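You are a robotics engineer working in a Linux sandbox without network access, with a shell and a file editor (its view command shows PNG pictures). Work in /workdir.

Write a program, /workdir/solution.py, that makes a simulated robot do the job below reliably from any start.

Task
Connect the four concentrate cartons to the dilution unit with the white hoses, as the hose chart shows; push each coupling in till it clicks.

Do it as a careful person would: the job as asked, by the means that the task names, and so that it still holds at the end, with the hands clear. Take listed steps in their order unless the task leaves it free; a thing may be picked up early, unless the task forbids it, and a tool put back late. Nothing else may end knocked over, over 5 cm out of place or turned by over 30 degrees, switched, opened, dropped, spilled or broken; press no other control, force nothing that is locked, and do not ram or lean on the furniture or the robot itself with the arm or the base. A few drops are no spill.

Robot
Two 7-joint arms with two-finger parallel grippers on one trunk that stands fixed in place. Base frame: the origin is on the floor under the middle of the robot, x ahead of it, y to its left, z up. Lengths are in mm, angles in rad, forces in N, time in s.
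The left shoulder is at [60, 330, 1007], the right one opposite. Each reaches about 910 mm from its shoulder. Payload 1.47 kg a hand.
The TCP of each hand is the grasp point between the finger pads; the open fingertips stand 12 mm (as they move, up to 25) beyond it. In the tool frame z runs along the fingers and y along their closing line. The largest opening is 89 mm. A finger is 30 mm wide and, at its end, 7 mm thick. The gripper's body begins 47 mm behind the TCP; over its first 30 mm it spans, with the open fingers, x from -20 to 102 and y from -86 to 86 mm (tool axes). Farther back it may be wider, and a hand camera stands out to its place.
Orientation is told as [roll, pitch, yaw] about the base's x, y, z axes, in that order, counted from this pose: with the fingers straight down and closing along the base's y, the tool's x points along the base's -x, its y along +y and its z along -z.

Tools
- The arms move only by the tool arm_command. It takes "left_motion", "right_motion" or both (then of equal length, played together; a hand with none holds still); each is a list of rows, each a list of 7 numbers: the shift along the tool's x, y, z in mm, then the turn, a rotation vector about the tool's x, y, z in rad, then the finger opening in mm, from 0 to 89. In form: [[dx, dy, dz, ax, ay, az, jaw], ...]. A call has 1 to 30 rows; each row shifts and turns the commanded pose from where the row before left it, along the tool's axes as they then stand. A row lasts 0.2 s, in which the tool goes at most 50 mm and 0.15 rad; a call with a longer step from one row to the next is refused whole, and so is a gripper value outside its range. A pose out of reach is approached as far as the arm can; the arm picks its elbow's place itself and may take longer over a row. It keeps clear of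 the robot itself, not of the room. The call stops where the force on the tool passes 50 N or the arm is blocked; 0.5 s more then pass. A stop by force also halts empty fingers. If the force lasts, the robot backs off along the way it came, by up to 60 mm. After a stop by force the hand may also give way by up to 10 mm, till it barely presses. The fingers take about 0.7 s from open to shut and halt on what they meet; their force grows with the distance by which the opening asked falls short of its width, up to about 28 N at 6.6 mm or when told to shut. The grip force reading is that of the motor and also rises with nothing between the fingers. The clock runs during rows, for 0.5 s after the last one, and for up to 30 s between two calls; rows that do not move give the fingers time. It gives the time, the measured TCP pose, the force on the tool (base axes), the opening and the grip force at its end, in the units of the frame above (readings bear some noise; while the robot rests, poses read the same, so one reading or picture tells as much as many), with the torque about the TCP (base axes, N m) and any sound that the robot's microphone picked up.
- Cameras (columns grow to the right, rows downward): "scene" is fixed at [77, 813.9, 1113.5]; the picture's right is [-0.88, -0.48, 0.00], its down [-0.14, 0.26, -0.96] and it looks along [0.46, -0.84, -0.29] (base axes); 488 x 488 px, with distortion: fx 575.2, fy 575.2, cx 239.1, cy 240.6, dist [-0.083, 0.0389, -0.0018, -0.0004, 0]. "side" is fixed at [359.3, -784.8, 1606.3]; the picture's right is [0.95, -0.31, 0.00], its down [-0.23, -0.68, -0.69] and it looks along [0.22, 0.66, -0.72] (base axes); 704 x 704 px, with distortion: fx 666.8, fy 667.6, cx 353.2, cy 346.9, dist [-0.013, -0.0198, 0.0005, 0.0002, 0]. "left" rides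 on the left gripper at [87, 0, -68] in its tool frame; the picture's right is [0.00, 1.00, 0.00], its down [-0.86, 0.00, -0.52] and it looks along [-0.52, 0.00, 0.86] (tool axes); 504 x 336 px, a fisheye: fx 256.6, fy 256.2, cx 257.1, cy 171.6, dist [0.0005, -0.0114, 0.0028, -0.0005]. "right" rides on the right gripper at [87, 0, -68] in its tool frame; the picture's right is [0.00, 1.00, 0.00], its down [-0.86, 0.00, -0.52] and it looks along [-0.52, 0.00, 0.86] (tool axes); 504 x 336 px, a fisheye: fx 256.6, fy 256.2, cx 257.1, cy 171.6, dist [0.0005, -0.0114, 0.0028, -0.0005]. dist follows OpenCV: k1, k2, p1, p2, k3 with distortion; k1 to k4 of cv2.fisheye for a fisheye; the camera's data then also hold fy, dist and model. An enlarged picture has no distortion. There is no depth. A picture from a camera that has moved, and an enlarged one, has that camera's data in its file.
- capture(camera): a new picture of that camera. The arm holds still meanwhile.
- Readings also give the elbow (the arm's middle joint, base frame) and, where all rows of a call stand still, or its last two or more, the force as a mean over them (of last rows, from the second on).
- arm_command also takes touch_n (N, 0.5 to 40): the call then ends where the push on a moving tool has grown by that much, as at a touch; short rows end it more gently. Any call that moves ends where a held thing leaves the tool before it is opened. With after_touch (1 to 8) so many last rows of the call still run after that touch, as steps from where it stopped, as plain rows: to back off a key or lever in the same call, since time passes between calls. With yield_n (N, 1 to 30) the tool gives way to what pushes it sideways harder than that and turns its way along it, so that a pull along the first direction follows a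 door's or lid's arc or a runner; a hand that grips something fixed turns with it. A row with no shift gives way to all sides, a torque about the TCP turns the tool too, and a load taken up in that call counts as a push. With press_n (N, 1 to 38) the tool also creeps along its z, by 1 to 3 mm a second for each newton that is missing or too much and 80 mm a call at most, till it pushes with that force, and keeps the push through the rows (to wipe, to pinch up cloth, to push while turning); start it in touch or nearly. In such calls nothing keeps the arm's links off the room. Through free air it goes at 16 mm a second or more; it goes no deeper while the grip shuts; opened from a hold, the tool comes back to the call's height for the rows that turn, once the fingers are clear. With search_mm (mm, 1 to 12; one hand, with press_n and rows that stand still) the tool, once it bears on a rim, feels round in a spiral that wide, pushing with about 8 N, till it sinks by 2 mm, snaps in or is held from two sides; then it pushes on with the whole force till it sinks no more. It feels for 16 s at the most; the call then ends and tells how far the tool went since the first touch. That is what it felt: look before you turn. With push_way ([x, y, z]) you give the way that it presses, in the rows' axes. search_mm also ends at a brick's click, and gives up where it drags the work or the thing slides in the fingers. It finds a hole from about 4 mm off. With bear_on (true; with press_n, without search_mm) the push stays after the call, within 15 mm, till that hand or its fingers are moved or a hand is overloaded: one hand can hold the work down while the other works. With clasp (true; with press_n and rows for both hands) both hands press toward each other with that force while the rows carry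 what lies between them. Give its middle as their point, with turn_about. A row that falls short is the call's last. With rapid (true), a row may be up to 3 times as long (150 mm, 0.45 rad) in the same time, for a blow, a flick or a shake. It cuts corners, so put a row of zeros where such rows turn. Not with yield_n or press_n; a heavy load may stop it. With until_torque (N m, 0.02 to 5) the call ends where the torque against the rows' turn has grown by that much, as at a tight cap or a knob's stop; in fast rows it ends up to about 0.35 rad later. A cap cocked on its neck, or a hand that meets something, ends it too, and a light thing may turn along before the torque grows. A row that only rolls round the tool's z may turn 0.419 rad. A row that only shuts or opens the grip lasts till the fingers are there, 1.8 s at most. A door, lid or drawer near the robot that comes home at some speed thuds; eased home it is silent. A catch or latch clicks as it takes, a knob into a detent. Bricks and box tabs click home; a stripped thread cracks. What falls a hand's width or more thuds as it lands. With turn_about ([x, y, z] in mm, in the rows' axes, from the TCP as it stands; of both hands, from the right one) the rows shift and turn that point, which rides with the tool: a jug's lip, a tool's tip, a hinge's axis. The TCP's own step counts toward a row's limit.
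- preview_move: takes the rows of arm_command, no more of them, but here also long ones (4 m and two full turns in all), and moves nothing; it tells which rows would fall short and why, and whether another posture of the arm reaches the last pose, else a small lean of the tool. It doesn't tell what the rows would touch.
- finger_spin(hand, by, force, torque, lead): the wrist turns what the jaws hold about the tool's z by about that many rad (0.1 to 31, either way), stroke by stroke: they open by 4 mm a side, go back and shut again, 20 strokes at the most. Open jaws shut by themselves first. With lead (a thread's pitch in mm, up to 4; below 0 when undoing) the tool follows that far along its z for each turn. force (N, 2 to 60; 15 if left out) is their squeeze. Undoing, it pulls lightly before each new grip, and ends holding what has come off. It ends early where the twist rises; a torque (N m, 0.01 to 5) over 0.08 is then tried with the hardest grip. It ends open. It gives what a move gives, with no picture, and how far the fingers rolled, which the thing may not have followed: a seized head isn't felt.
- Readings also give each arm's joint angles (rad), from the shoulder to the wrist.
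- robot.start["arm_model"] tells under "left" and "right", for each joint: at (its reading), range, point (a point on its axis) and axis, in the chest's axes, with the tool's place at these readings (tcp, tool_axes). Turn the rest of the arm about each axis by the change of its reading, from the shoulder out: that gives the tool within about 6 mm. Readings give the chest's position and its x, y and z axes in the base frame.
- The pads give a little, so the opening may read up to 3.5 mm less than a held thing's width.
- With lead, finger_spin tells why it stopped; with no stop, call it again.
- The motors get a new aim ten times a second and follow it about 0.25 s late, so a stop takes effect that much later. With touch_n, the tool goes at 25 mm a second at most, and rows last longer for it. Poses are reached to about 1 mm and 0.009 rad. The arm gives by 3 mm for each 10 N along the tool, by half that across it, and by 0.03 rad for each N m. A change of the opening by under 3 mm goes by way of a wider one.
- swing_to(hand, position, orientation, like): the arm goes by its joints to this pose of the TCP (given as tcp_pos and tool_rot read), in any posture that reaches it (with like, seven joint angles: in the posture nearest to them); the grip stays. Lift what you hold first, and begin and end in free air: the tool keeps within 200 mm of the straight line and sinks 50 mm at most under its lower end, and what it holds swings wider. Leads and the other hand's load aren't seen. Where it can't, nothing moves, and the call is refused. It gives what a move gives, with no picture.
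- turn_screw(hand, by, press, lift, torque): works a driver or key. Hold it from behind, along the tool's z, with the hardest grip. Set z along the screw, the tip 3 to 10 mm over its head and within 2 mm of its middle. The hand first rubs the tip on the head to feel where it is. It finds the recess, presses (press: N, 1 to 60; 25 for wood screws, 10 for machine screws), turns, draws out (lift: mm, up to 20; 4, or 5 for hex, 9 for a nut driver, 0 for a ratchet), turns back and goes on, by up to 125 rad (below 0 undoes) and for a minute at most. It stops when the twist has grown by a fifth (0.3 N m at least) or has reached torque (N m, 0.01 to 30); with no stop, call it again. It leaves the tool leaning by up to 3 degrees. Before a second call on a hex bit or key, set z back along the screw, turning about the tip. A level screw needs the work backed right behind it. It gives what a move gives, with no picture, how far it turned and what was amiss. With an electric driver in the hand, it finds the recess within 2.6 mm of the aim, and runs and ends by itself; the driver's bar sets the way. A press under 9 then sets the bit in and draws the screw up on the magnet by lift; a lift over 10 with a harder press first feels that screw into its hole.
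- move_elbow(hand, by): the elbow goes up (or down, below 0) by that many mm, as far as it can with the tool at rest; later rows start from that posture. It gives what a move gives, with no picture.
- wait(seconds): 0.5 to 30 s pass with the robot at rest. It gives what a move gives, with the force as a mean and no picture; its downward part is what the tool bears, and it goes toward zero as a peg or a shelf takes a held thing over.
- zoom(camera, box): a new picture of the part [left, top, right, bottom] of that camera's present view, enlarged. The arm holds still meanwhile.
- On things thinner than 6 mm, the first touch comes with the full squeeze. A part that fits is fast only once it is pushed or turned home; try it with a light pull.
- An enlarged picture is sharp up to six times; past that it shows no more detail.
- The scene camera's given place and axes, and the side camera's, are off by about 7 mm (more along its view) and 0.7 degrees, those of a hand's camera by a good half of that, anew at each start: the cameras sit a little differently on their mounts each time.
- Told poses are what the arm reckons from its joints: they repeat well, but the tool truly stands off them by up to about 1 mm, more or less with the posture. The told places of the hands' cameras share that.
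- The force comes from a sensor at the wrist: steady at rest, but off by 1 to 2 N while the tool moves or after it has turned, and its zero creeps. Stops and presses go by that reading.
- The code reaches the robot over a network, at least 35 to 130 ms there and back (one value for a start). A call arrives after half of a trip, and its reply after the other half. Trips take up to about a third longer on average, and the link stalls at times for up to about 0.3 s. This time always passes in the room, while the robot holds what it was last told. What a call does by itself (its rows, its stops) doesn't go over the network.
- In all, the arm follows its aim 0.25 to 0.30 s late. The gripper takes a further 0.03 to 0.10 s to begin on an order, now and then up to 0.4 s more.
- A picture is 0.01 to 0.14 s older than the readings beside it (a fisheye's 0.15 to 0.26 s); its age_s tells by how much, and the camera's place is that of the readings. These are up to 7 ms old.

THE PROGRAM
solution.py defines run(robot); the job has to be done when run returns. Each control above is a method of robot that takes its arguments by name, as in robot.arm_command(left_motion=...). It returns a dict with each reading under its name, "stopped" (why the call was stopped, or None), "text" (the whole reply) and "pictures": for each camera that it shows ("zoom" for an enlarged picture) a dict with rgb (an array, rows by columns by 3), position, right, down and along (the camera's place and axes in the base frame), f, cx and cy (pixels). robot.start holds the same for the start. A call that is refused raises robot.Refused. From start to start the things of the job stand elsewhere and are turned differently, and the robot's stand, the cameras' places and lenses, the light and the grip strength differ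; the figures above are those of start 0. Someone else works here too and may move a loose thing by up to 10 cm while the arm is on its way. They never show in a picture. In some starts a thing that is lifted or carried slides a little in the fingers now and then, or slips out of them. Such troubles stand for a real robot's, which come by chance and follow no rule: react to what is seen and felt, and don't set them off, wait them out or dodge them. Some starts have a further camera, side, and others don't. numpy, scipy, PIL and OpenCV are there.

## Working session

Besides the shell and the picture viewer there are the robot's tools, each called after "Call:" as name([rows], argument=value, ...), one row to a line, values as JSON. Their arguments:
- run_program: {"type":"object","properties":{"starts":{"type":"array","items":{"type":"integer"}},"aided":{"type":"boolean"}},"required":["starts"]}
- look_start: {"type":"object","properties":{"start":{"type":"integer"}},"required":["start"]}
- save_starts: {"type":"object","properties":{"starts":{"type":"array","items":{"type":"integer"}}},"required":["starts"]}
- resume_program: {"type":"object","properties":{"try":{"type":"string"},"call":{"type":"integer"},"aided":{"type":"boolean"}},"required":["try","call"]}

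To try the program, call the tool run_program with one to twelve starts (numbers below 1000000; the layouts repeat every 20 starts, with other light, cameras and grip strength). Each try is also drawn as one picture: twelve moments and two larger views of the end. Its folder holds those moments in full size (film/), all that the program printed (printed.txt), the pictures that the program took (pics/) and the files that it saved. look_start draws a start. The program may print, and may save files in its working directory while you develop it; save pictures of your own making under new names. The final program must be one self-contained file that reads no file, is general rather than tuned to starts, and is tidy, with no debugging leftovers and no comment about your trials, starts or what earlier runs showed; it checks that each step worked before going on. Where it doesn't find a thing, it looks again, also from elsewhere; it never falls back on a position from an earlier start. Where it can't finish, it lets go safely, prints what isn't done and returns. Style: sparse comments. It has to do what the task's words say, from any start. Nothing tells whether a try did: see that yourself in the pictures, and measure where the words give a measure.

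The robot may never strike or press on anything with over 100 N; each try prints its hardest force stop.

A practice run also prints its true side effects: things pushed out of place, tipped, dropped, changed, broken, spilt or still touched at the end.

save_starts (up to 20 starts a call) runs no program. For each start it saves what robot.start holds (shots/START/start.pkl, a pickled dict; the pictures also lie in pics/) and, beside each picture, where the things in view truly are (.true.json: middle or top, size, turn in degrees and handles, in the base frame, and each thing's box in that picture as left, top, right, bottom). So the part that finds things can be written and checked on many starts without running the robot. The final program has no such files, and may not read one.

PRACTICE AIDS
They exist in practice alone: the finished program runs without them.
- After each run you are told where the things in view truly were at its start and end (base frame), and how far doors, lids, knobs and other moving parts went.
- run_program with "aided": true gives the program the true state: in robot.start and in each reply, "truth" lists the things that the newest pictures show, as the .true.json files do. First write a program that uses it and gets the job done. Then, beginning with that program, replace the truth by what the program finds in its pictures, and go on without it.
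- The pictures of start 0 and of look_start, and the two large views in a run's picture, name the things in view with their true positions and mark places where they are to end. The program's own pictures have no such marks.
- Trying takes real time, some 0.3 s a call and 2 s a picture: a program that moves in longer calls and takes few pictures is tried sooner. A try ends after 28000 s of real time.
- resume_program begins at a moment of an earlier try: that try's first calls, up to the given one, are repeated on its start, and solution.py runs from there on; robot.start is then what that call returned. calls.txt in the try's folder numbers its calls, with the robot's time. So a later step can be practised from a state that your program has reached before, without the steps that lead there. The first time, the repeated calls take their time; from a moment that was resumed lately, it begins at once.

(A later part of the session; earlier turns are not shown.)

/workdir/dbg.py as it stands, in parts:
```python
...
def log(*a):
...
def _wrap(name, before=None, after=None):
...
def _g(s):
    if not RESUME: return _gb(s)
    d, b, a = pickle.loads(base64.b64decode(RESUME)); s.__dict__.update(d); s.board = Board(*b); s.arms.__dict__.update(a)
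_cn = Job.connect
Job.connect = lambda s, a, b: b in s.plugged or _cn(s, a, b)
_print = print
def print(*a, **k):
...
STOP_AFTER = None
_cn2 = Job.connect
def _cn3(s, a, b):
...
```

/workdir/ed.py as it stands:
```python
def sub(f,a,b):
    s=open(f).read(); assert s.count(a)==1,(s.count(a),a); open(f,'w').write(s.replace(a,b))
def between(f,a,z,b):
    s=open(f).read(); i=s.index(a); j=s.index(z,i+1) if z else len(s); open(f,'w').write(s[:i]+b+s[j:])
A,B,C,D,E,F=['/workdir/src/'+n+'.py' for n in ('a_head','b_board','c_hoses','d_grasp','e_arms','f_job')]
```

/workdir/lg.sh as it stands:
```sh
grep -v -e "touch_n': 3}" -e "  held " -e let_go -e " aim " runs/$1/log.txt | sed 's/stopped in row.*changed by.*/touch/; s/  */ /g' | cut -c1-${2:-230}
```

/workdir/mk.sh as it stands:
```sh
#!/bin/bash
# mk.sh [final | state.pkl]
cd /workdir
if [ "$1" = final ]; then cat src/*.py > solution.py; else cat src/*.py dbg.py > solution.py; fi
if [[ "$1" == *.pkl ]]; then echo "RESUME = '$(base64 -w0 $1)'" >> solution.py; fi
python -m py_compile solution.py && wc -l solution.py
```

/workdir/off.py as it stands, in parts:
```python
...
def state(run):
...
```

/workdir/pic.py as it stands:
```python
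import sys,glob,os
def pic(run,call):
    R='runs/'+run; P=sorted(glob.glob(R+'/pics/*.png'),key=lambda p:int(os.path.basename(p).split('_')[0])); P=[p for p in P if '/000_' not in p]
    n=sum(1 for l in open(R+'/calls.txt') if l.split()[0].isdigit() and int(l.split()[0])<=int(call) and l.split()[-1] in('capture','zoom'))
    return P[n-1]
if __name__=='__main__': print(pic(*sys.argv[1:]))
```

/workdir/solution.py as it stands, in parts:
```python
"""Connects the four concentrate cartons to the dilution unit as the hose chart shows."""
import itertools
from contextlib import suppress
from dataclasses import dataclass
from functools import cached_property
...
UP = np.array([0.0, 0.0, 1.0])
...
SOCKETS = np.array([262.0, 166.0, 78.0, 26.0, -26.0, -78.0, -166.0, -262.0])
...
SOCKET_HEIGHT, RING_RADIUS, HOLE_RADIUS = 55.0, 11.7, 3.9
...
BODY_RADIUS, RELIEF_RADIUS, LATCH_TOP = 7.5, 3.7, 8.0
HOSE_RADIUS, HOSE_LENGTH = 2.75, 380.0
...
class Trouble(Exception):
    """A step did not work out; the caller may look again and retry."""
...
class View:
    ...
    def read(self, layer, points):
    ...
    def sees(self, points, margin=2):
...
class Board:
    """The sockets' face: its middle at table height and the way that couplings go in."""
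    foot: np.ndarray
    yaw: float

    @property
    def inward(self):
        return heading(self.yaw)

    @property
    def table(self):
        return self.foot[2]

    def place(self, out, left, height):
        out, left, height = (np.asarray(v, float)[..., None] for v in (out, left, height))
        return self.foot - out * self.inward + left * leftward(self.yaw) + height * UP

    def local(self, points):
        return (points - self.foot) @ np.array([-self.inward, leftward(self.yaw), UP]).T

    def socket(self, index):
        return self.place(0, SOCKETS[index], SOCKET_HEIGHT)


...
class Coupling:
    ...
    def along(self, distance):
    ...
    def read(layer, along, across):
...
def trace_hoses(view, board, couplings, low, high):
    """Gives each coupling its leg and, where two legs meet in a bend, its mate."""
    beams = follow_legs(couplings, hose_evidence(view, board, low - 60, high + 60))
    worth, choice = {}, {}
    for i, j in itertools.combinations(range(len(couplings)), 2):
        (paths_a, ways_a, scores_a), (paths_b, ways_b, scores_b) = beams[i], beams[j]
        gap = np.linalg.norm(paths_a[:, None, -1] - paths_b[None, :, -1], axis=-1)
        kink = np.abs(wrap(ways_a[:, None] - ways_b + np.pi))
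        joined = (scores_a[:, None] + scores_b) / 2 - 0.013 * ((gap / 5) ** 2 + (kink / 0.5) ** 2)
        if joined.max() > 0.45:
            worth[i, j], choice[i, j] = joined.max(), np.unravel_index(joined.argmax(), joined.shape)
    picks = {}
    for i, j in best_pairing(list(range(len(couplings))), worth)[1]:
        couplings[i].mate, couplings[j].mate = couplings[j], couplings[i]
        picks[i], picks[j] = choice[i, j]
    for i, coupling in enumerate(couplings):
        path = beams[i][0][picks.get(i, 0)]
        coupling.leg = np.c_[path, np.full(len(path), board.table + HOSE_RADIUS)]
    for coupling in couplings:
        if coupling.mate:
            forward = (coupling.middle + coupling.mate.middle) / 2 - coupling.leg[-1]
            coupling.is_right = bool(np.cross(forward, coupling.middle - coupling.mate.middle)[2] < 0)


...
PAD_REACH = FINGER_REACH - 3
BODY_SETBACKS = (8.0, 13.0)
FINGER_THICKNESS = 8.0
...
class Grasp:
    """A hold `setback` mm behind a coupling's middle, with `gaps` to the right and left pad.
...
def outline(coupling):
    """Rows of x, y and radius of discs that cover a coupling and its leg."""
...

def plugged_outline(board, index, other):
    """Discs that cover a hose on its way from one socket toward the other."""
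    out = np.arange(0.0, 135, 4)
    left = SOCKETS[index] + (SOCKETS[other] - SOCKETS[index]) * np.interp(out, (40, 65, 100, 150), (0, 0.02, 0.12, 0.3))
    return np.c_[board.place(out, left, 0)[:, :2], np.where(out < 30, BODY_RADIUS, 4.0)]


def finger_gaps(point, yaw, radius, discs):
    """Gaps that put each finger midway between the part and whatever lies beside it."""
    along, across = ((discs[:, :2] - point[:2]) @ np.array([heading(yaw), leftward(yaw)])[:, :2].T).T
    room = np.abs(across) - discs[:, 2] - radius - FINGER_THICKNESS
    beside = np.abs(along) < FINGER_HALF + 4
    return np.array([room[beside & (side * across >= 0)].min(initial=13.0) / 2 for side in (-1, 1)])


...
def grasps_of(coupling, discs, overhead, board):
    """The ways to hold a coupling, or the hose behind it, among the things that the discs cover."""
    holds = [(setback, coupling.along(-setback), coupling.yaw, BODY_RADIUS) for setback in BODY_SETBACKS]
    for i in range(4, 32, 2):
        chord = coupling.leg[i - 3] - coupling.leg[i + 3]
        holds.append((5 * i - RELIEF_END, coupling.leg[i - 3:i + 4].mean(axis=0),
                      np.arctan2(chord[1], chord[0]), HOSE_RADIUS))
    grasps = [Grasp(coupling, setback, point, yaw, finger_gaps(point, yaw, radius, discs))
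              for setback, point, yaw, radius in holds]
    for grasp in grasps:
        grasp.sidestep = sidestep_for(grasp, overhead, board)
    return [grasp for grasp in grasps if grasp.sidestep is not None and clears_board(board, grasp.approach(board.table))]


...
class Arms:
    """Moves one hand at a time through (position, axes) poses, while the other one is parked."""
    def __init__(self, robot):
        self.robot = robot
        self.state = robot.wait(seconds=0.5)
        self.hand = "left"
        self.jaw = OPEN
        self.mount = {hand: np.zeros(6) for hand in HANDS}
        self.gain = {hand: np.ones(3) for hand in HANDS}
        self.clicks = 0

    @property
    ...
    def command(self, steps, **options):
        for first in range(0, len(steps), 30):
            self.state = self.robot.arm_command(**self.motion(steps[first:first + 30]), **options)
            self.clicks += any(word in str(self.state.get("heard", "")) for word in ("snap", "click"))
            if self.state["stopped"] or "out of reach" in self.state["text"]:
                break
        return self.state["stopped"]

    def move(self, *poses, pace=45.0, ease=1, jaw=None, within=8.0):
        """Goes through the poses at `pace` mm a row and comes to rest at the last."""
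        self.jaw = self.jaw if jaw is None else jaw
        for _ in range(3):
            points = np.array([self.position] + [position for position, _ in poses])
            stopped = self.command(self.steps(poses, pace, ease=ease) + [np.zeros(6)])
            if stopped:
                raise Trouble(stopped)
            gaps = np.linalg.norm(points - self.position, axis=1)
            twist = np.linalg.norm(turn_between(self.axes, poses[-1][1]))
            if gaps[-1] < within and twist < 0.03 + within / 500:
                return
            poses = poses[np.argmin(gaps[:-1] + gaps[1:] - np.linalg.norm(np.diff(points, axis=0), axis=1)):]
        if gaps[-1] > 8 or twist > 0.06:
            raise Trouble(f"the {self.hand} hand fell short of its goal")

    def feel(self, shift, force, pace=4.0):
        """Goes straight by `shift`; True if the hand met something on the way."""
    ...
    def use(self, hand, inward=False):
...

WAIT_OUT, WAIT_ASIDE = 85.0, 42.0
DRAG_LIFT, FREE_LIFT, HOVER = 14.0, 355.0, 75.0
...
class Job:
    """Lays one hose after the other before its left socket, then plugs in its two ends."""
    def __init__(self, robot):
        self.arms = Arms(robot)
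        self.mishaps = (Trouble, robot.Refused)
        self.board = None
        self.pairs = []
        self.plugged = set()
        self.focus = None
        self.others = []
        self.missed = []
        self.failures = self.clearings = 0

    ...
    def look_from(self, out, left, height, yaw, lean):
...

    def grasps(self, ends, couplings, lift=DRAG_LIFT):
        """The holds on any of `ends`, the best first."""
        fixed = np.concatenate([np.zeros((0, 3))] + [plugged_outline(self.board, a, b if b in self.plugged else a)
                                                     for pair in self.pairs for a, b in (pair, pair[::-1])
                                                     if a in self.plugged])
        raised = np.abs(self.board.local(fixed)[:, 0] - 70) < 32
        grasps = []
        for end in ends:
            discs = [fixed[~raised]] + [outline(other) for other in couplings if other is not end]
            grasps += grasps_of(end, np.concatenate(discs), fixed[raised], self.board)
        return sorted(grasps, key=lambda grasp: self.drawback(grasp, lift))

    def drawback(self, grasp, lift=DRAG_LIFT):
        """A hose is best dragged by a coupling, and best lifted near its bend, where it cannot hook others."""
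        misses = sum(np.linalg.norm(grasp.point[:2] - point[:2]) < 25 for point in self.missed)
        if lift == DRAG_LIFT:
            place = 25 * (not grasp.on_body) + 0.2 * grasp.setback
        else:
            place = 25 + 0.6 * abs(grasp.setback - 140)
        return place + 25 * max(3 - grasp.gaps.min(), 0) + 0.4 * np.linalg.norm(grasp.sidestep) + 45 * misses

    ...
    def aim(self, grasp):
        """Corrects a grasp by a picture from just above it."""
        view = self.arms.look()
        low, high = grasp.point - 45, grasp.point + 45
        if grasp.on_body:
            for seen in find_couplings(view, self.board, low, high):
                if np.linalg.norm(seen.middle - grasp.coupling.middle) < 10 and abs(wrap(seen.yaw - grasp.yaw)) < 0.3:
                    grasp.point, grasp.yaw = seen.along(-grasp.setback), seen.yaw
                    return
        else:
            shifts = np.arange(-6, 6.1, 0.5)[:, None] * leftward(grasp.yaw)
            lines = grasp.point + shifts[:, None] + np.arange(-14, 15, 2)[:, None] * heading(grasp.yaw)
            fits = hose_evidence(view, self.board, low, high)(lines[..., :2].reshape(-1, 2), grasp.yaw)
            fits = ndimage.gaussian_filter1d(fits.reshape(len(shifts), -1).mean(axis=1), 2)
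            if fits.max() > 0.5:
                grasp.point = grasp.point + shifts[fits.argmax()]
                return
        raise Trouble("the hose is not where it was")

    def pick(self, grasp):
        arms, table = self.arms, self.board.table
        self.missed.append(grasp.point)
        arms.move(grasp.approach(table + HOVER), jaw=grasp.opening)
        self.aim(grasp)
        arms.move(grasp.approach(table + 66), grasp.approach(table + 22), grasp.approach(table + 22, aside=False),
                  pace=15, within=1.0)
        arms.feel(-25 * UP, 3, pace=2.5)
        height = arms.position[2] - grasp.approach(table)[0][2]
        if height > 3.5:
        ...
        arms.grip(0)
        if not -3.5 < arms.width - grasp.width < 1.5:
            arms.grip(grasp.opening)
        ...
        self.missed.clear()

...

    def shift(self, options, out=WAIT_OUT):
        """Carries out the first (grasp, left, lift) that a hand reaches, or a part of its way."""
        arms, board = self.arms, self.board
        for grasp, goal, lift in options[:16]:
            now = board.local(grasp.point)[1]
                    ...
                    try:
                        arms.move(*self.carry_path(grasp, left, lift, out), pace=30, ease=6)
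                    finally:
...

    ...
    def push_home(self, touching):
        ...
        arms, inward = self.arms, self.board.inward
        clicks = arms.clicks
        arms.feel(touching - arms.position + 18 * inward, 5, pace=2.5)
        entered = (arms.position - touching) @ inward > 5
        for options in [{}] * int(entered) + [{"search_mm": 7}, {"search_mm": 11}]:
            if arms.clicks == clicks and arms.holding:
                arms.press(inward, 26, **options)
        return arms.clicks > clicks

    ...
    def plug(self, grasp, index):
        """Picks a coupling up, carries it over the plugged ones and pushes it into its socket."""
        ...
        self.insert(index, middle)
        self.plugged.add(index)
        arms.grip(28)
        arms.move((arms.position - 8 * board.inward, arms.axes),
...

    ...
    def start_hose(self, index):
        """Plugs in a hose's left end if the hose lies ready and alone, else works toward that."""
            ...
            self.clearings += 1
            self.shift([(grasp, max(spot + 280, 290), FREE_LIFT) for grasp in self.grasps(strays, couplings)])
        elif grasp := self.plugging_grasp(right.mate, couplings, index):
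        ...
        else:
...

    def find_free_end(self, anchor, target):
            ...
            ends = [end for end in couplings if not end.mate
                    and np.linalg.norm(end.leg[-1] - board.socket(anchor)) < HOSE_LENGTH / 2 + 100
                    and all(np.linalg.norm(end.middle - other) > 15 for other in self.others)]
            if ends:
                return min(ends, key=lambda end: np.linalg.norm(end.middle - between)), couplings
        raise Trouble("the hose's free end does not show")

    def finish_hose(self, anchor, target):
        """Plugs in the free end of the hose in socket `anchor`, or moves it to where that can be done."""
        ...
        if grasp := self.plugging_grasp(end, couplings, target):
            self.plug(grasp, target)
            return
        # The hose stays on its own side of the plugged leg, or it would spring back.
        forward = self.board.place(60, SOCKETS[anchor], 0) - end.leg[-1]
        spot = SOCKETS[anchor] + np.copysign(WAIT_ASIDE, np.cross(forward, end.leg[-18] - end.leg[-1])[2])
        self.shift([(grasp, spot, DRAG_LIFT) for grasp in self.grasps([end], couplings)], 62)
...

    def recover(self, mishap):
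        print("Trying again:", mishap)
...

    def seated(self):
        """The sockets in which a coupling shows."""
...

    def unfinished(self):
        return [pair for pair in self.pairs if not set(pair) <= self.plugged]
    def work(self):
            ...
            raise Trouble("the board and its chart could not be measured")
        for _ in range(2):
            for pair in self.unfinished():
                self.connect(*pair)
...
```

View /workdir/v/m.png

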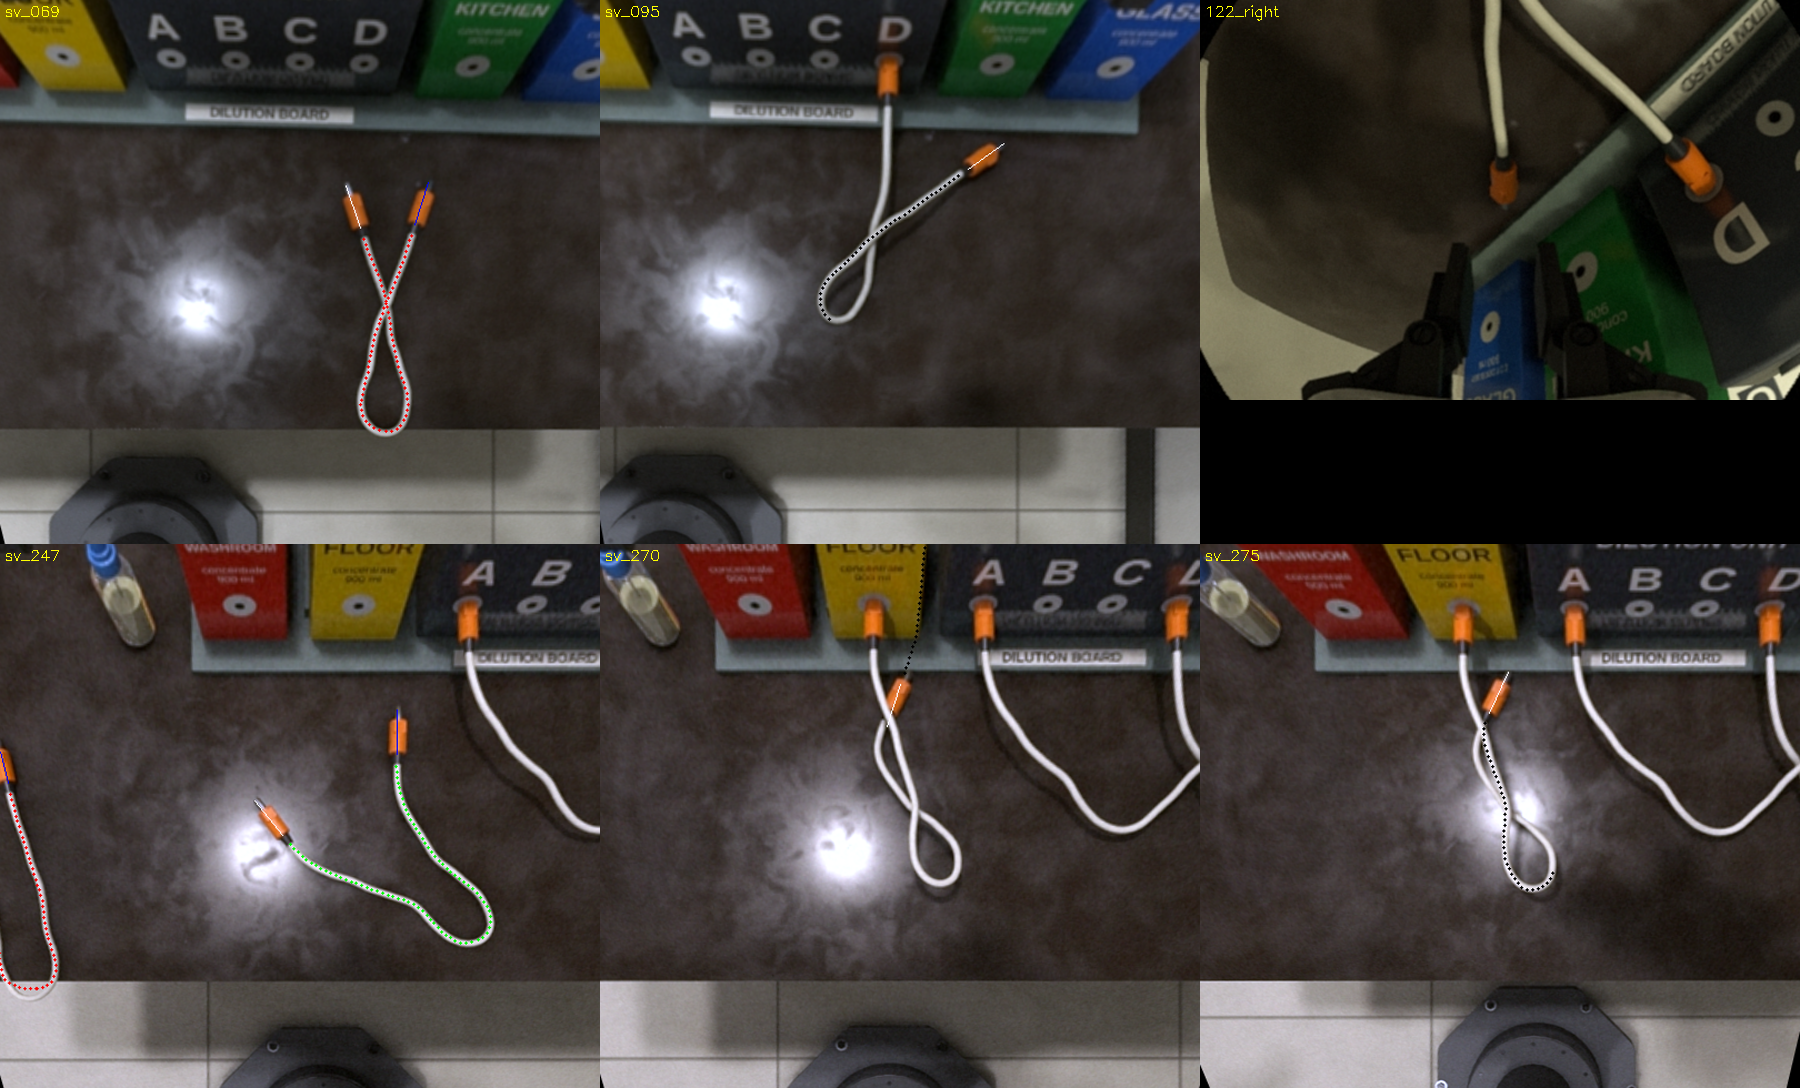

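```bash
cd /workdir && awk -F'[][ ]' '$2>=255 && $2<=295' runs/024_start16/log.txt | sed 's/stopped in row.*changed by.*/touch/; s/  */ /g' | cut -c1-130 | grep -e survey -e pick -e touch; grep -h -A1 "STEP ([0-9], " runs/024_start{14,16,19,20,27,41}/log.txt | grep survey | sed 's/.*survey//' | tr '\n' ';'; cp -r src src_024; cat > e1.py <<'E'
from ed import *
sub(C,'''            forward = (coupling.middle + coupling.mate.middle) / 2 - coupling.leg[-1]
            coupling.is_right = bool(np.cross(forward, coupling.middle - coupling.mate.middle)[2] < 0)
''','''            own, other = coupling.leg[-10] - coupling.leg[-1], coupling.mate.leg[-10] - coupling.leg[-1]
            coupling.is_right = bool(np.cross(own, other)[2] > 0)
''')
sub(C,'''    """Gives each coupling its leg and, where two legs meet in a bend, its mate."""''',
'''    """Gives each coupling its leg and, where two legs meet in a bend, its mate and its side of that bend."""''')
sub(D,'BODY_SETBACKS = (8.0, 13.0)','BODY_SETBACKS, RELIEF_SETBACK = (8.0, 13.0), 32.0')
sub(D,'''    yaw: float
    gaps: np.ndarray
''','''    yaw: float
    width: float
    gaps: np.ndarray
''')
between(D,'''    @property
    def width''','''    @property
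    def opening''','')
between(D,'def plugged_outline','def finger_gaps','''def plugged_outline(board, index, bend):
    """Discs that cover a hose on its way from a socket toward its bend, which lies at `bend` along the board."""
    out = np.arange(0.0, 135, 4)
    left = SOCKETS[index] + (bend - SOCKETS[index]) * np.interp(out, (40, 65, 100, 150), (0, 0.04, 0.24, 0.6))
    return np.c_[board.place(out, left, 0)[:, :2], np.where(out < 30, BODY_RADIUS, 4.0)]


''')
sub(D,'''    for i in range(4, 32, 2):''','''    holds.append((RELIEF_SETBACK, coupling.along(-RELIEF_SETBACK), coupling.yaw, RELIEF_RADIUS))
    for i in range(4, 32, 2):''')
sub(D,'Grasp(coupling, setback, point, yaw, finger_gaps','Grasp(coupling, setback, point, yaw, 2 * radius, finger_gaps')
between(F,'    def grasps(self','    def drawback','''    def plugged_discs(self, free_end):
        discs = [np.zeros((0, 3))]
        for pair in self.pairs:
            seated = self.plugged.intersection(pair)
            bend = SOCKETS[list(pair)].mean() if len(seated) == 2 else self.board.local(free_end.leg[-1])[1]
            discs += [plugged_outline(self.board, index, bend) for index in seated]
        return np.concatenate(discs)

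    def grasps(self, ends, couplings, lift=DRAG_LIFT):
        """The holds on any of `ends`, the best first."""
        grasps = []
        for end in ends:
            fixed = self.plugged_discs(end)
            raised = np.abs(self.board.local(fixed)[:, 0] - 66) < 36
            discs = [fixed[~raised]] + [outline(other) for other in couplings if other is not end]
            grasps += grasps_of(end, np.concatenate(discs), fixed[raised], self.board)
        return sorted(grasps, key=lambda grasp: self.drawback(grasp, lift))

''')
sub(F,'''        if grasp.on_body:
            for seen''','''        if grasp.setback <= RELIEF_SETBACK:
            for seen''')
sub(F,'arms.feel(-25 * UP, 3, pace=2.5)','arms.feel(-26.5 * UP, 3, pace=2.5)')
sub(F,'arms.width - grasp.width < 1.5:','arms.width - grasp.width < grasp.width / 4:')
sub(F,'''self.grasps(strays, couplings)])''','''self.grasps(strays, couplings, FREE_LIFT)])''')
sub(F,'''                    and np.linalg.norm(end.leg[-1] - board.socket(anchor)) < HOSE_LENGTH / 2 + 100
''','''                    and np.linalg.norm(end.leg[-1] - board.place(150, SOCKETS[anchor], 0)) < HOSE_LENGTH / 2 + 50
''')
between(F,"        # The hose stays on its own side",'    def recover','''        self.shift([(grasp, self.open_spot(grasp), DRAG_LIFT) for grasp in self.grasps([end], couplings)
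                    if grasp.setback < 90], 65)

    def open_spot(self, grasp):
        """The nearest place along the board with room for the fingers, short of crossing a plugged hose."""
        left, taken = self.board.local(grasp.point + grasp.sidestep)[1], SOCKETS[list(self.plugged)]
        return np.median([taken[taken < left].max(initial=-np.inf) + WAIT_ASIDE, left,
                          taken[taken > left].min(initial=np.inf) - WAIT_ASIDE])

    def advance(self):
        """Takes the next step, first of all for a hose that is plugged in at one end."""
        first, second = min(self.unfinished(), key=self.plugged.isdisjoint)
        if self.plugged.isdisjoint((first, second)):
            self.start_hose(first)
        else:
            self.finish_hose(*((first, second) if first in self.plugged else (second, first)))

''')
sub(F,'''            self.plug(grasp, target)
            return
''','''            self.plug(grasp, target)
            self.focus = min([self.board.local(other)[1] + 170 for other in self.others] + [440])
            self.clearings = 0
            return
''')
between(F,'    def seated','    def unfinished','''    def check_sockets(self):
        """Counts those couplings as plugged in that have clicked and still show in their sockets."""
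        arms, board, seen = self.arms, self.board, set()
        arms.use("right")
        for left in (130, -130):
            view = self.look_from(130, left + 40 * (self.failures % 3 - 1), 260, 0, 0.1)
            bodies = board.place(np.arange(8, 25, 4), SOCKETS[:, None], SOCKET_HEIGHT)
            shown = view.read(view.orange, bodies) * view.sees(bodies)
            seen.update(np.flatnonzero(shown.mean(axis=1) > 0.65).tolist())
        self.plugged = self.clicked & seen
        arms.heard.clear()

''')
between(F,'''        for _ in range(2):
            for pair in self.unfinished''','def run','''        for _ in range(70):
            try:
                self.advance()
                if "pop" in self.arms.heard or not self.unfinished():
                    self.check_sockets()
            except self.mishaps as mishap:
                self.recover(mishap)
            if not self.unfinished():
                return
        raise Trouble("the hoses could not all be connected")


''')
sub(F,'''        raise Trouble("the hose's free end does not show")''','''        self.check_sockets()
        raise Trouble("the hose's free end does not show")''')
sub(F,'        self.plugged = set()\n','        self.clicked, self.plugged = set(), set()\n')
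sub(F,'        self.plugged.add(index)\n','        self.clicked.add(index)\n        self.plugged.add(index)\n')
sub(F,'        clicks = arms.clicks\n','        arms.heard -= CLICKS\n')
sub(F,'if arms.clicks == clicks and arms.holding:','if arms.holding and not arms.heard & CLICKS:')
sub(F,'return arms.clicks > clicks','return bool(arms.heard & CLICKS)')
sub(F,'WAIT_OUT, WAIT_ASIDE = 85.0, 42.0','CLICKS = {"snap", "click"}\nWAIT_OUT, WAIT_ASIDE = 85.0, 48.0')
sub(E,'        self.clicks = 0\n','        self.heard = set()\n')
sub(E,'''            self.clicks += any(word in str(self.state.get("heard", "")) for word in ("snap", "click"))''',
'''            self.heard.update(re.findall("[a-z]+", str(self.state.get("heard", ""))))''')
sub(A,'import itertools\n','import itertools\nimport re\n')
# guarded drag of a half-connected hose
sub(E,'def move(self, *poses, pace=45.0, ease=1, jaw=None, within=8.0):','def move(self, *poses, pace=45.0, ease=1, jaw=None, within=8.0, **options):')
sub(E,'+ [np.zeros(6)])\n            if stopped','+ [np.zeros(6)], **options)\n            if stopped')
sub(F,'''    def shift(self, options, out=WAIT_OUT):
        """Carries out the first (grasp, left, lift) that a hand reaches, or a part of its way."""
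        arms, board = self.arms, self.board
''','''    def shift(self, options, tethered=False):
        """Carries out the first (grasp, left, lift) that a hand reaches, or a part of its way."""
        arms, board = self.arms, self.board
        out, manner = (65, {"pace": 3, "touch_n": 6}) if tethered else (WAIT_OUT, {"pace": 30, "ease": 6})
''')
sub(F,'lift, out), pace=30, ease=6)','lift, out), **manner)')
sub(F,'if grasp.setback < 90], 65)','if grasp.setback < 90], tethered=True)')
d='/workdir/dbg.py'
sub(d,'''_cn = Job.connect
Job.connect = lambda s, a, b: b in s.plugged or _cn(s, a, b)
''','')
between(d,'_cn2 = Job.connect',None,'''def _stop(s):
    if STOP_AFTER and set(STOP_AFTER) <= s.plugged: raise SystemExit
_wrap('advance', _stop)
_wrap('check_sockets', None, lambda s, r: log('  check', sorted(s.plugged)))
_wk = Job.work
def _wk2(s):
    try: _wk(s)
    except SystemExit: pass
Job.work = _wk2
_gr = Arms.grip
def _gr2(s, jaw):
    _gr(s, jaw)
    if jaw == 0: log('    shut', s.width)
Arms.grip = _gr2
''')
sub(d,'s.__dict__.update(d);','s.__dict__.update(d); s.clicked = set(s.plugged);')
E
python e1.py; ls runs/024_start46/state_{8,9}* runs/024_start44/state_2[6-9]*; ./mk.sh runs/024_start46/state_88.pkl;  echo "STOP_AFTER=(5,7)" >> solution.py
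```

```text
[264 451s] survey r 146 (36,208,78° 0.85 ?)
[265 451s] pick r (36,208,78° 0.85 ?) 75.5 [6.5 6.5] ss12 
[270 458s] cmd r {'touch_n': 3} [ 73.1 152.9 30.6] F [-0.7, -0.5, 1.8] w 18.5 touch
[270 460s] !! pick Trouble('the fingers did not get down to the table')
[277 466s] survey r 146 (36,210,76° 0.82 ?)
[278 466s] pick r (36,210,76° 0.82 ?) 155.5 [6.5 6.5] ss0 
[283 473s] cmd r {'touch_n': 3} [154.3 165.2 24.9] F [-0.1, -0.1, 0.0] w 18.7 touch
[287 481s] cmd r {'touch_n': 3} [217.3 123.8 29.1] F [1.1, 0.3, -0.3] w 4.8 None
[295 490s] survey r 146 (174,101,-56° 0.76 ?)
 r -98 (52,-123,-1° 0.82 ?); r 58 (56,-0,-22° 0.83 ?); r 146 (98,2,-56° 0.80 ?); r 242 (52,208,-9° 0.86 ?); r -98; r 58 (51,37,-1° 0.85 ?); r 146 (36,208,78° 0.85 ?); r 146 (36,210,76° 0.82 ?); r 146 (174,101,-56° 0.76 ?); r 242 (51,218,-2° 0.84 ?); r -98 (52,-131,-6° 0.86 ?); r 58 (51,32,-1° 0.87 ?); r 146 (51,120,-3° 0.86 ?); r 242 (51,215,-3° 0.86 ?); r -98 (52,-116,2° 0.87 ?); r 58; r 58 (49,-3,-31° 0.84 ?); r 146 (50,149,18° 0.87 ?); r 242 (51,215,-4° 0.88 ?); r -98 (49,-176,-29° 0.86 ?); r 58 (40,24,-11° 0.83 ?); r 146 (51,91,-23° 0.86 ?); r 242 (52,203,-10° 0.87 ?); r -98 (40,-136,-15° 0.83 ?); r 58 (51,31,-2° 0.87 ?); r 146 (40,111,-12° 0.83 ?); r 242 (52,208,-7° 0.87 ?);runs/024_start44/state_265.pkl
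runs/024_start44/state_270.pkl
runs/024_start44/state_285.pkl
runs/024_start44/state_298.pkl
runs/024_start46/state_835.pkl
runs/024_start46/state_876.pkl
runs/024_start46/state_88.pkl
runs/024_start46/state_917.pkl
1312 solution.py
```

Call:
resume_program(try="024_start46", call=88)

```text
start 46: the program ran to its end; ended at 192 s after 27 calls; force stops 0; side effects: none; picture: runs/025_start46/film.png
truly, at the start (base frame, mm): white suction hose middle [367.0, 267.0, 737.0]; orange hose coupling middle [451.0, 348.0, 739.0], turned 139.0 degrees; orange hose coupling middle [475.0, 316.0, 738.0], turned 110.0 degrees; white suction hose middle [408.0, 210.0, 734.0]; orange hose coupling middle [526.0, 217.0, 737.0], turned -96.0 degrees; orange hose coupling middle [530.0, 195.0, 737.0], turned -90.0 degrees; white suction hose middle [360.0, 103.0, 736.0]; orange hose coupling middle [463.0, 164.0, 738.0], turned -66.0 degrees; orange hose coupling middle [476.0, 139.0, 738.0], turned -67.0 degrees; white suction hose middle [428.0, 74.0, 735.0]; orange hose coupling middle [549.0, 86.0, 738.0], turned -94.0 degrees; orange hose coupling middle [546.0, 42.0, 738.0], turned -96.0 degrees; yellow concentrate carton middle [649.0, -113.0, 813.0], turned -91.0 degrees; red concentrate carton middle [651.0, -17.0, 813.0], turned -91.0 degrees; dilution unit middle [645.0, -279.0, 834.0], turned -91.0 degrees; blue spray button middle [620.0, 100.0, 837.0], slid to -0.0 (shut 0.0, open 5.0)
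truly, at the end (base frame, mm): white suction hose middle [367.0, 267.0, 737.0]; orange hose coupling middle [451.0, 348.0, 739.0], turned 139.0 degrees; orange hose coupling middle [475.0, 316.0, 738.0], turned 110.0 degrees; white suction hose middle [408.0, 210.0, 734.0]; orange hose coupling middle [526.0, 217.0, 737.0], turned -96.0 degrees; orange hose coupling middle [530.0, 195.0, 737.0], turned -90.0 degrees; white suction hose middle [333.0, 35.0, 734.0]; orange hose coupling middle [438.0, 90.0, 739.0], turned 121.0 degrees; orange hose coupling middle [450.0, 51.0, 738.0], turned 92.0 degrees; white suction hose middle [486.0, -446.0, 775.0]; orange hose coupling middle [586.0, -356.0, 786.0], turned 89.0 degrees; orange hose coupling middle [581.0, -540.0, 786.0], turned 88.0 degrees; green concentrate carton middle [641.0, -445.0, 813.0], turned -91.0 degrees; blue concentrate carton middle [639.0, -541.0, 813.0], turned -91.0 degrees; white spray button middle [612.0, -705.0, 839.0], slid to -0.0 (shut 0.0, open 5.0)
truly, parts that move: blue spray button slides from 0 (shut) to 5 (open) mm: -0 at the start, -0 to -0 on the way, -0 at the end; white spray button slides from 0 (shut) to 5 (open) mm: -0 at the start, -0 to -0 on the way, -0 at the end; dip tube of the white head turns from -32 (shut) to 32 (open) degrees: -0.1 at the start, -0.1 to -0.1 on the way, -0.1 at the end
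Not connected: inlet A and carton 3
Not connected: carton 2 and inlet C
Not connected: carton 1 and inlet B
plugged 2
```

```bash
cd /workdir && ./lg.sh 025_start46 150 | head -50; python m.py 3 560 runs/024_start16/sv_2*.png runs/024_start44/sv_2[012]*.png runs/025_start46/film/11*; ./mk.sh runs/024_start44/state_265.pkl;  echo "STOP_AFTER=(1,4)" >> solution.py
```

```text
[1 146s] STEP (5, 7) [5]
[8 159s] survey r -98 (53,-170,-53° 0.83 ?)
[9 159s] plug 7
[9 159s] pick r (53,-170,-53° 0.83 ?) 13.0 [6.5 6.5] ss0 
[16 171s] shut 17.9
[19 176s] ring 1.0
[19 176s] pitch -0.16
[20 178s] touching [ 45.7 -261. 70.9]
[21 178s] cmd r {'touch_n': 5} [ 35.7 -260.1 70.7] F [3.0, 0.2, -1.0] w 17.9 touch
[22 180s] cmd r {'press_n': 26} [ 25.2 -260.3 69.8] F [-25.9, 3.8, 7.3] w 14.8 snap None
[27 192s] END [5, 7]
1312 solution.py
```

View /workdir/v/m.png

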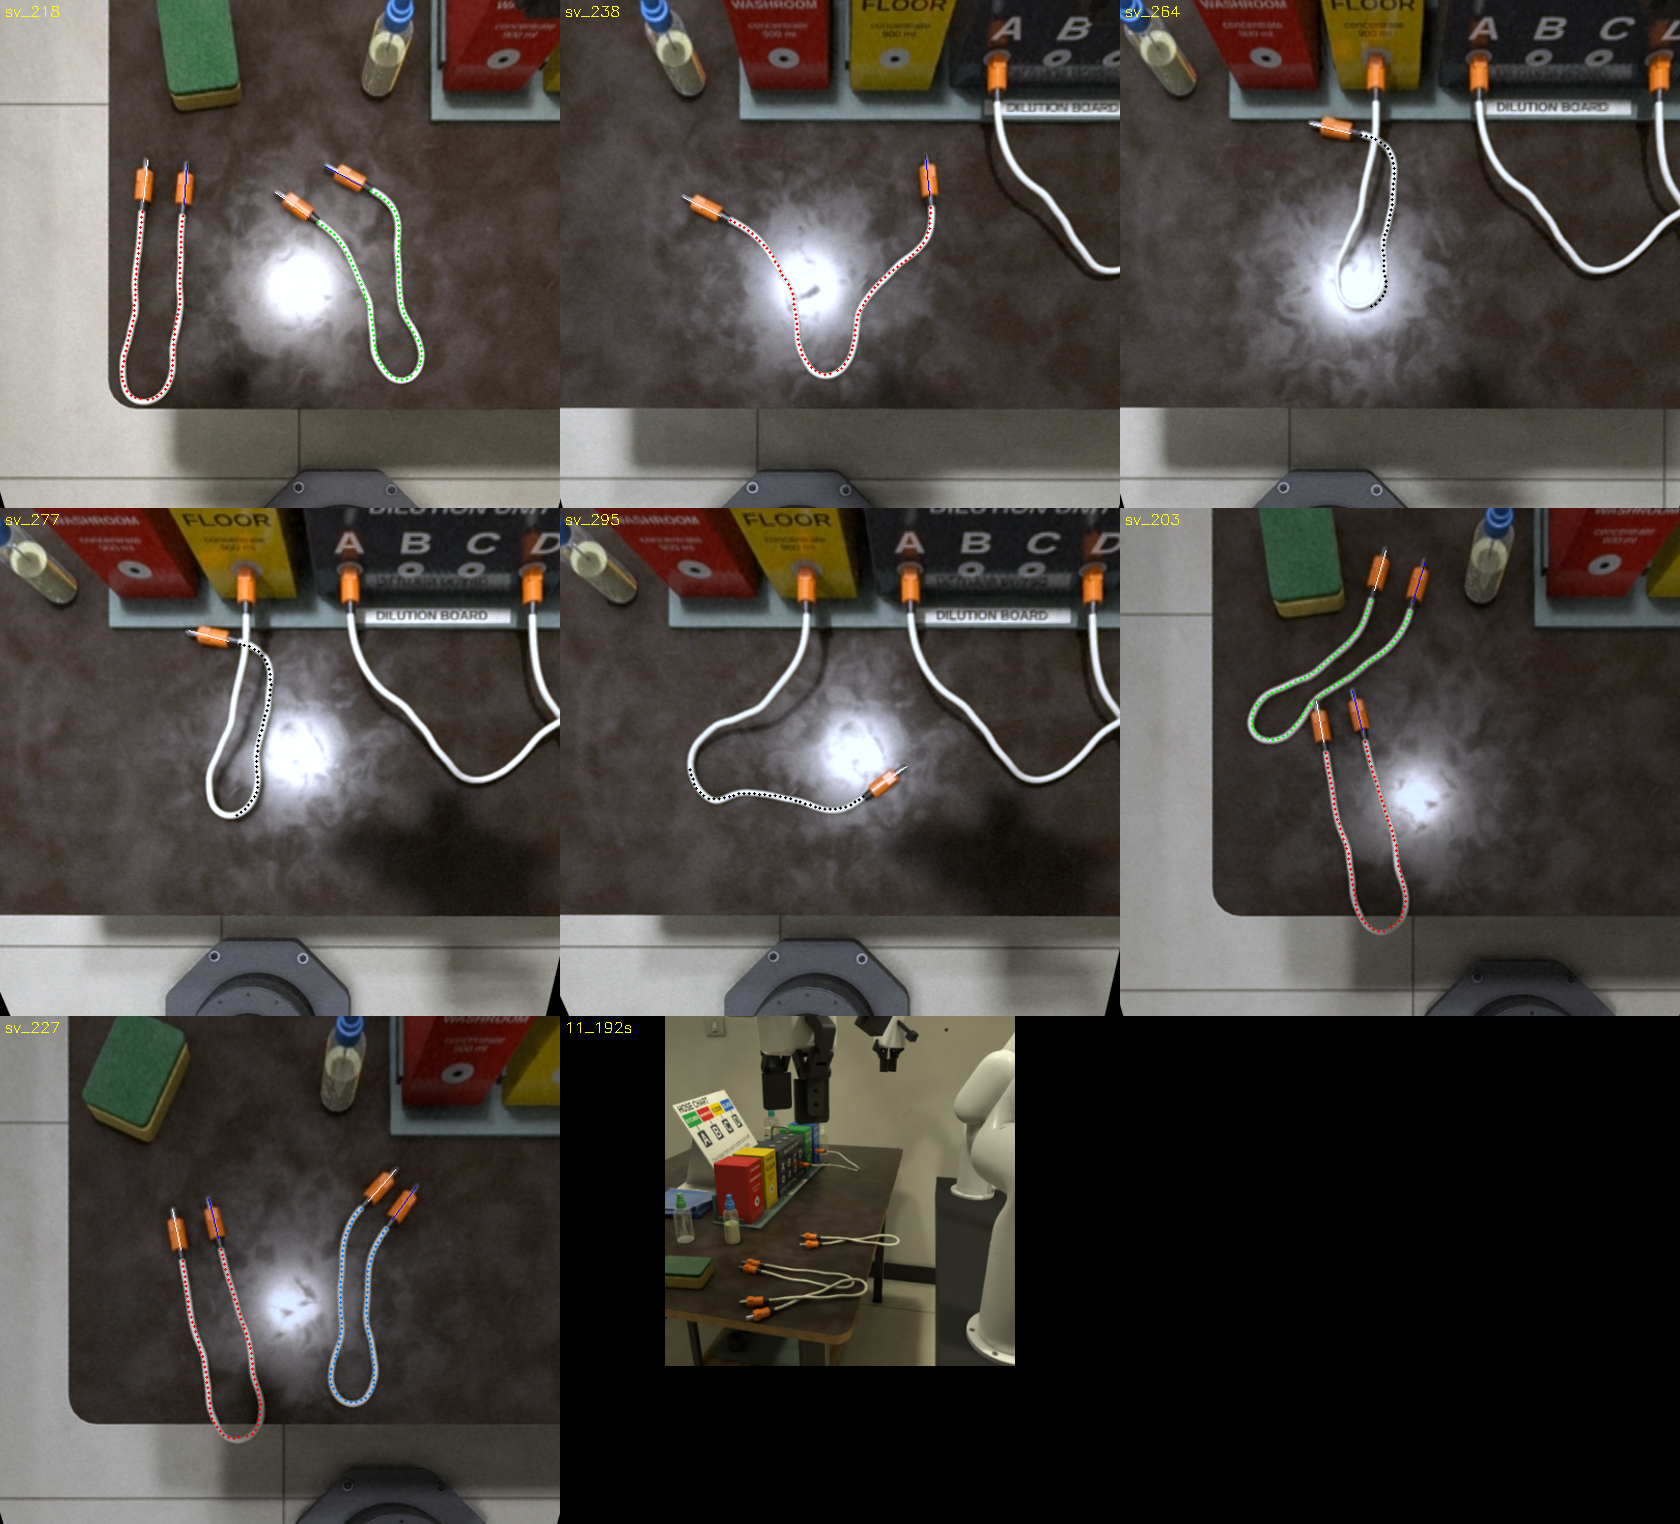

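Call:
resume_program(try="024_start44", call=265)

```text
start 44: the program ran to its end; ended at 635 s after 134 calls; force stops 0; side effects: none; picture: runs/026_start44/film.png
truly, at the start (base frame, mm): white suction hose middle [582.0, 350.0, 734.0]; orange hose coupling middle [678.0, 299.0, 737.0], turned -106.0 degrees; orange hose coupling middle [668.0, 262.0, 737.0], turned -106.0 degrees; white suction hose middle [421.0, 309.0, 734.0]; orange hose coupling middle [533.0, 355.0, 737.0], turned -80.0 degrees; orange hose coupling middle [543.0, 318.0, 737.0], turned -76.0 degrees; white suction hose middle [356.0, 241.0, 731.0]; orange hose coupling middle [473.0, 232.0, 738.0], turned 90.0 degrees; orange hose coupling middle [469.0, 209.0, 739.0], turned 70.0 degrees; white suction hose middle [455.0, 174.0, 734.0]; orange hose coupling middle [574.0, 197.0, 737.0], turned -88.0 degrees; orange hose coupling middle [575.0, 158.0, 737.0], turned -88.0 degrees; yellow concentrate carton middle [700.0, 6.0, 813.0], turned -90.0 degrees; red concentrate carton middle [700.0, 102.0, 813.0], turned -90.0 degrees; dilution unit middle [700.0, -160.0, 834.0], turned -90.0 degrees; blue spray button middle [670.0, 200.0, 837.0], slid to -0.0 (shut 0.0, open 5.0)
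truly, at the end (base frame, mm): white suction hose middle [566.0, -113.0, 771.0]; orange hose coupling middle [644.0, -185.0, 786.0], turned 88.0 degrees; orange hose coupling middle [642.0, 3.0, 786.0], turned 94.0 degrees; white suction hose middle [421.0, 309.0, 734.0]; orange hose coupling middle [533.0, 354.0, 737.0], turned -80.0 degrees; orange hose coupling middle [543.0, 318.0, 737.0], turned -76.0 degrees; white suction hose middle [545.0, -209.0, 770.0]; orange hose coupling middle [644.0, -326.0, 786.0], turned 89.0 degrees; orange hose coupling middle [643.0, -83.0, 786.0], turned 92.0 degrees; white suction hose middle [535.0, -331.0, 761.0]; orange hose coupling middle [644.0, -239.0, 785.0], turned -89.0 degrees; orange hose coupling middle [644.0, -422.0, 785.0], turned -91.0 degrees; white spray button middle [662.0, -605.0, 839.0], slid to -0.0 (shut 0.0, open 5.0); white spray head middle [662.0, -605.0, 807.0], turned 70.0 degrees
truly, parts that move: blue spray button slides from 0 (shut) to 5 (open) mm: -0 at the start, -0 to -0 on the way, -0 at the end; white spray button slides from 0 (shut) to 5 (open) mm: -0 at the start, -0 to -0 on the way, -0 at the end; dip tube of the white head turns from -32 (shut) to 32 (open) degrees: -0.1 at the start, -0.1 to -0.1 on the way, -0.1 at the end; dip tube of the blue head turns from -32 (shut) to 32 (open) degrees: -0.1 at the start, -0.1 to -0.1 on the way, -0.1 at the end
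Not connected: carton 1 and inlet B
plugged 6
```

```bash
cd /workdir && ./lg.sh 026_start44 150 | head -50
```

```text
[1 460s] STEP (1, 4) [1, 2, 5, 6, 7]
[6 463s] survey r 146 (52,149,162° 0.65 ?)
[11 468s] survey r 14 (49,149,-25° 0.83 ?)
[12 468s] plug 4
[12 468s] pick r (49,149,-25° 0.83 ?) 8.0 [6.5 6.5] ss22 
[16 475s] STEP (1, 4) [1, 2, 5, 6, 7]
[21 478s] survey r 146 (49,148,-25° 0.82 ?)
[22 478s] plug 4
[22 478s] pick r (49,148,-25° 0.82 ?) 8.0 [6.5 6.5] ss20 
[26 485s] STEP (1, 4) [1, 2, 5, 6, 7]
[31 489s] survey r 146
[36 492s] survey r 14 (48,148,-23° 0.80 ?)
[36 492s] shift [(126, 14.0)]
[37 492s] pick r (48,148,-23° 0.80 ?) 8.0 [6.5 6.5] ss20 
[41 499s] STEP (1, 4) [1, 2, 5, 6, 7]
[46 503s] survey r 146 (52,149,164° 0.64 ?)
[51 507s] survey r 14 (49,149,-26° 0.82 ?)
[51 507s] shift [(214, 14.0)]
[52 507s] pick r (49,149,-26° 0.82 ?) 45.5 [-0.6 6.5] ss14 
[58 518s] !! pick Trouble('the fingers did not get down to the table')
[60 521s] STEP (1, 4) [1, 2, 5, 6, 7]
[65 524s] survey r 146 (41,187,32° 0.83 ?)
[65 524s] shift [(214, 14.0)]
[66 524s] pick r (41,187,32° 0.83 ?) 13.0 [0.7 6.5] ss12 
[72 535s] !! pick Trouble('the fingers did not get down to the table')
[74 538s] STEP (1, 4) [1, 2, 5, 6, 7]
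[80 543s] survey r 146 (40,186,37° 0.84 ?)
[80 543s] shift [(118, 14.0)]
[83 554s] pick r (40,186,37° 0.84 ?) 85.5 [ 6.5 -1.1] ss12 INW
[88 564s] !! pick Trouble('the fingers did not get down to the table')
[90 566s] STEP (1, 4) [1, 2, 5, 6, 7]
[98 583s] survey r 146 (41,199,37° 0.83 ?)
[98 583s] shift [(214, 14.0)]
[99 583s] pick r (41,199,37° 0.83 ?) 32.0 [6.5 6.5] ss12 
[105 593s] !! pick Trouble('the fingers did not get down to the table')
[107 596s] STEP (1, 4) [1, 2, 5, 6, 7]
[113 601s] survey r 146 (65,203,51° 0.85 ?)
[114 601s] plug 4
[114 601s] pick r (65,203,51° 0.85 ?) 8.0 [6.5 6.5] ss0 
[122 615s] shut 14.8
[125 619s] ring 0.8
[125 619s] pitch -0.02
[128 624s] touching [ 37.9 -25.2 76.9]
[129 624s] cmd r {'touch_n': 5} [ 29.2 -26.1 77.7] F [2.7, -0.4, -1.2] w 14.8 touch
[130 626s] cmd r {'press_n': 26} [ 21.2 -26. 77.1] F [-24.9, -5.2, 10.7] w 14.8 snap None
[134 635s] END [1, 2, 4, 5, 6, 7]
```

```bash
cd /workdir && grep -e "touch_n': 3" -e " aim " runs/026_start44/log.txt | sed 's/stopped in row.*changed by.*/touch/; s/  */ /g' | cut -c1-130; awk -F'[][ ]' '$2>=200 && $2<=227' runs/024_start44/log.txt | sed 's/stopped in row.*changed by.*/touch/; s/  */ /g' | cut -c1-150; python m.py 4 450 $(python pic.py 026_start44 16) $(python pic.py 026_start44 26) runs/026_start44/sv_{051,065,098,113}.png $(python pic.py 026_start44 125) $(python pic.py 024_start44 213) runs/024_start44/sv_1[0-3]*.png runs/017_start24/sv_{203,224}.png
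```

```text
[15 473s] !! aim Trouble('the hose is not where it was')
[25 484s] !! aim Trouble('the hose is not where it was')
[40 498s] !! aim Trouble('the hose is not where it was')
[55 512s] aim [-0.2 2. 0. ] 0.0
[58 515s] cmd r {'touch_n': 3} [ 91.8 167.7 30.5] F [-0.5, 0.0, 1.5] w 11.6 touch
[69 530s] aim [-1.4 -1.3 0. ] -1.4
[72 533s] cmd r {'touch_n': 3} [ 59.5 181.4 40.7] F [-1.3, 2.4, 1.7] w 21.6 touch
[86 559s] aim [-1.4 0.5 0. ] 0.0
[88 561s] cmd r {'touch_n': 3} [ 90.1 122.4 36.3] F [0.5, 0.1, 2.0] w 11.6 touch
[102 588s] aim [-0.9 -1.7 0. ] 1.0
[105 591s] cmd r {'touch_n': 3} [ 67. 178. 35.6] F [-1.6, 1.5, 1.0] w 19.6 touch
[117 606s] aim [-0.7 -1.3 -0. ] 1.0
[120 609s] cmd r {'touch_n': 3} [ 73.4 192.9 29. ] F [-0.2, 0.6, 1.6] w 28.4 touch
[203 334s] survey l 440 (-14,423,-17° 0.88 R) (-24,460,-17° 0.88 L) (111,479,13° 0.87 R) (122,515,10° 0.88 L)
[203 334s] shift [(154, 355.0)]
[206 346s] pick l (-24,460,-17° 0.88 L) 155.5 [6.5 6.5] ss0 INW
[209 351s] aim [0.9 0.5 0. ] 0.0
[212 354s] cmd l {'touch_n': 3} [ 85. 558.3 25.3] F [0.1, -0.2, 0.4] w 18.4 touch
[214 359s] held 5.2 [ 85.3 558.1 25.3]
[216 370s] let_go [240.8 326.8 38.4] 5.2
[217 370s] cmd l {'touch_n': 3} [240.4 326.7 29.3] F [0.1, -0.2, 0.1] w 5.2 None
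[220 376s] STEP (1,) [2, 5, 6, 7]
[227 389s] survey l 417 (95,299,-35° 0.86 R) (77,321,-42° 0.85 L) (111,479,13° 0.87 R) (122,515,11° 0.87 L)
[227 389s] shift [(124, 14.0)]
```

View /workdir/v/m.png

```text
read_image /workdir/v/m.png failed: ret.returncode=1, ret.stderr=b'convert: the picture is 1800x7020 pixels; each side may be at most 4096\n'
```

```bash
cd /workdir && python m.py 4 450 $(python pic.py 026_start44 16) $(python pic.py 026_start44 26) runs/026_start44/sv_{051,065,098,113}.png $(python pic.py 026_start44 125) $(python pic.py 024_start44 209) $(ls runs/024_start44/sv_1??.png | head -2) runs/017_start24/sv_{203,224}.png
```

```text
(no output)
```

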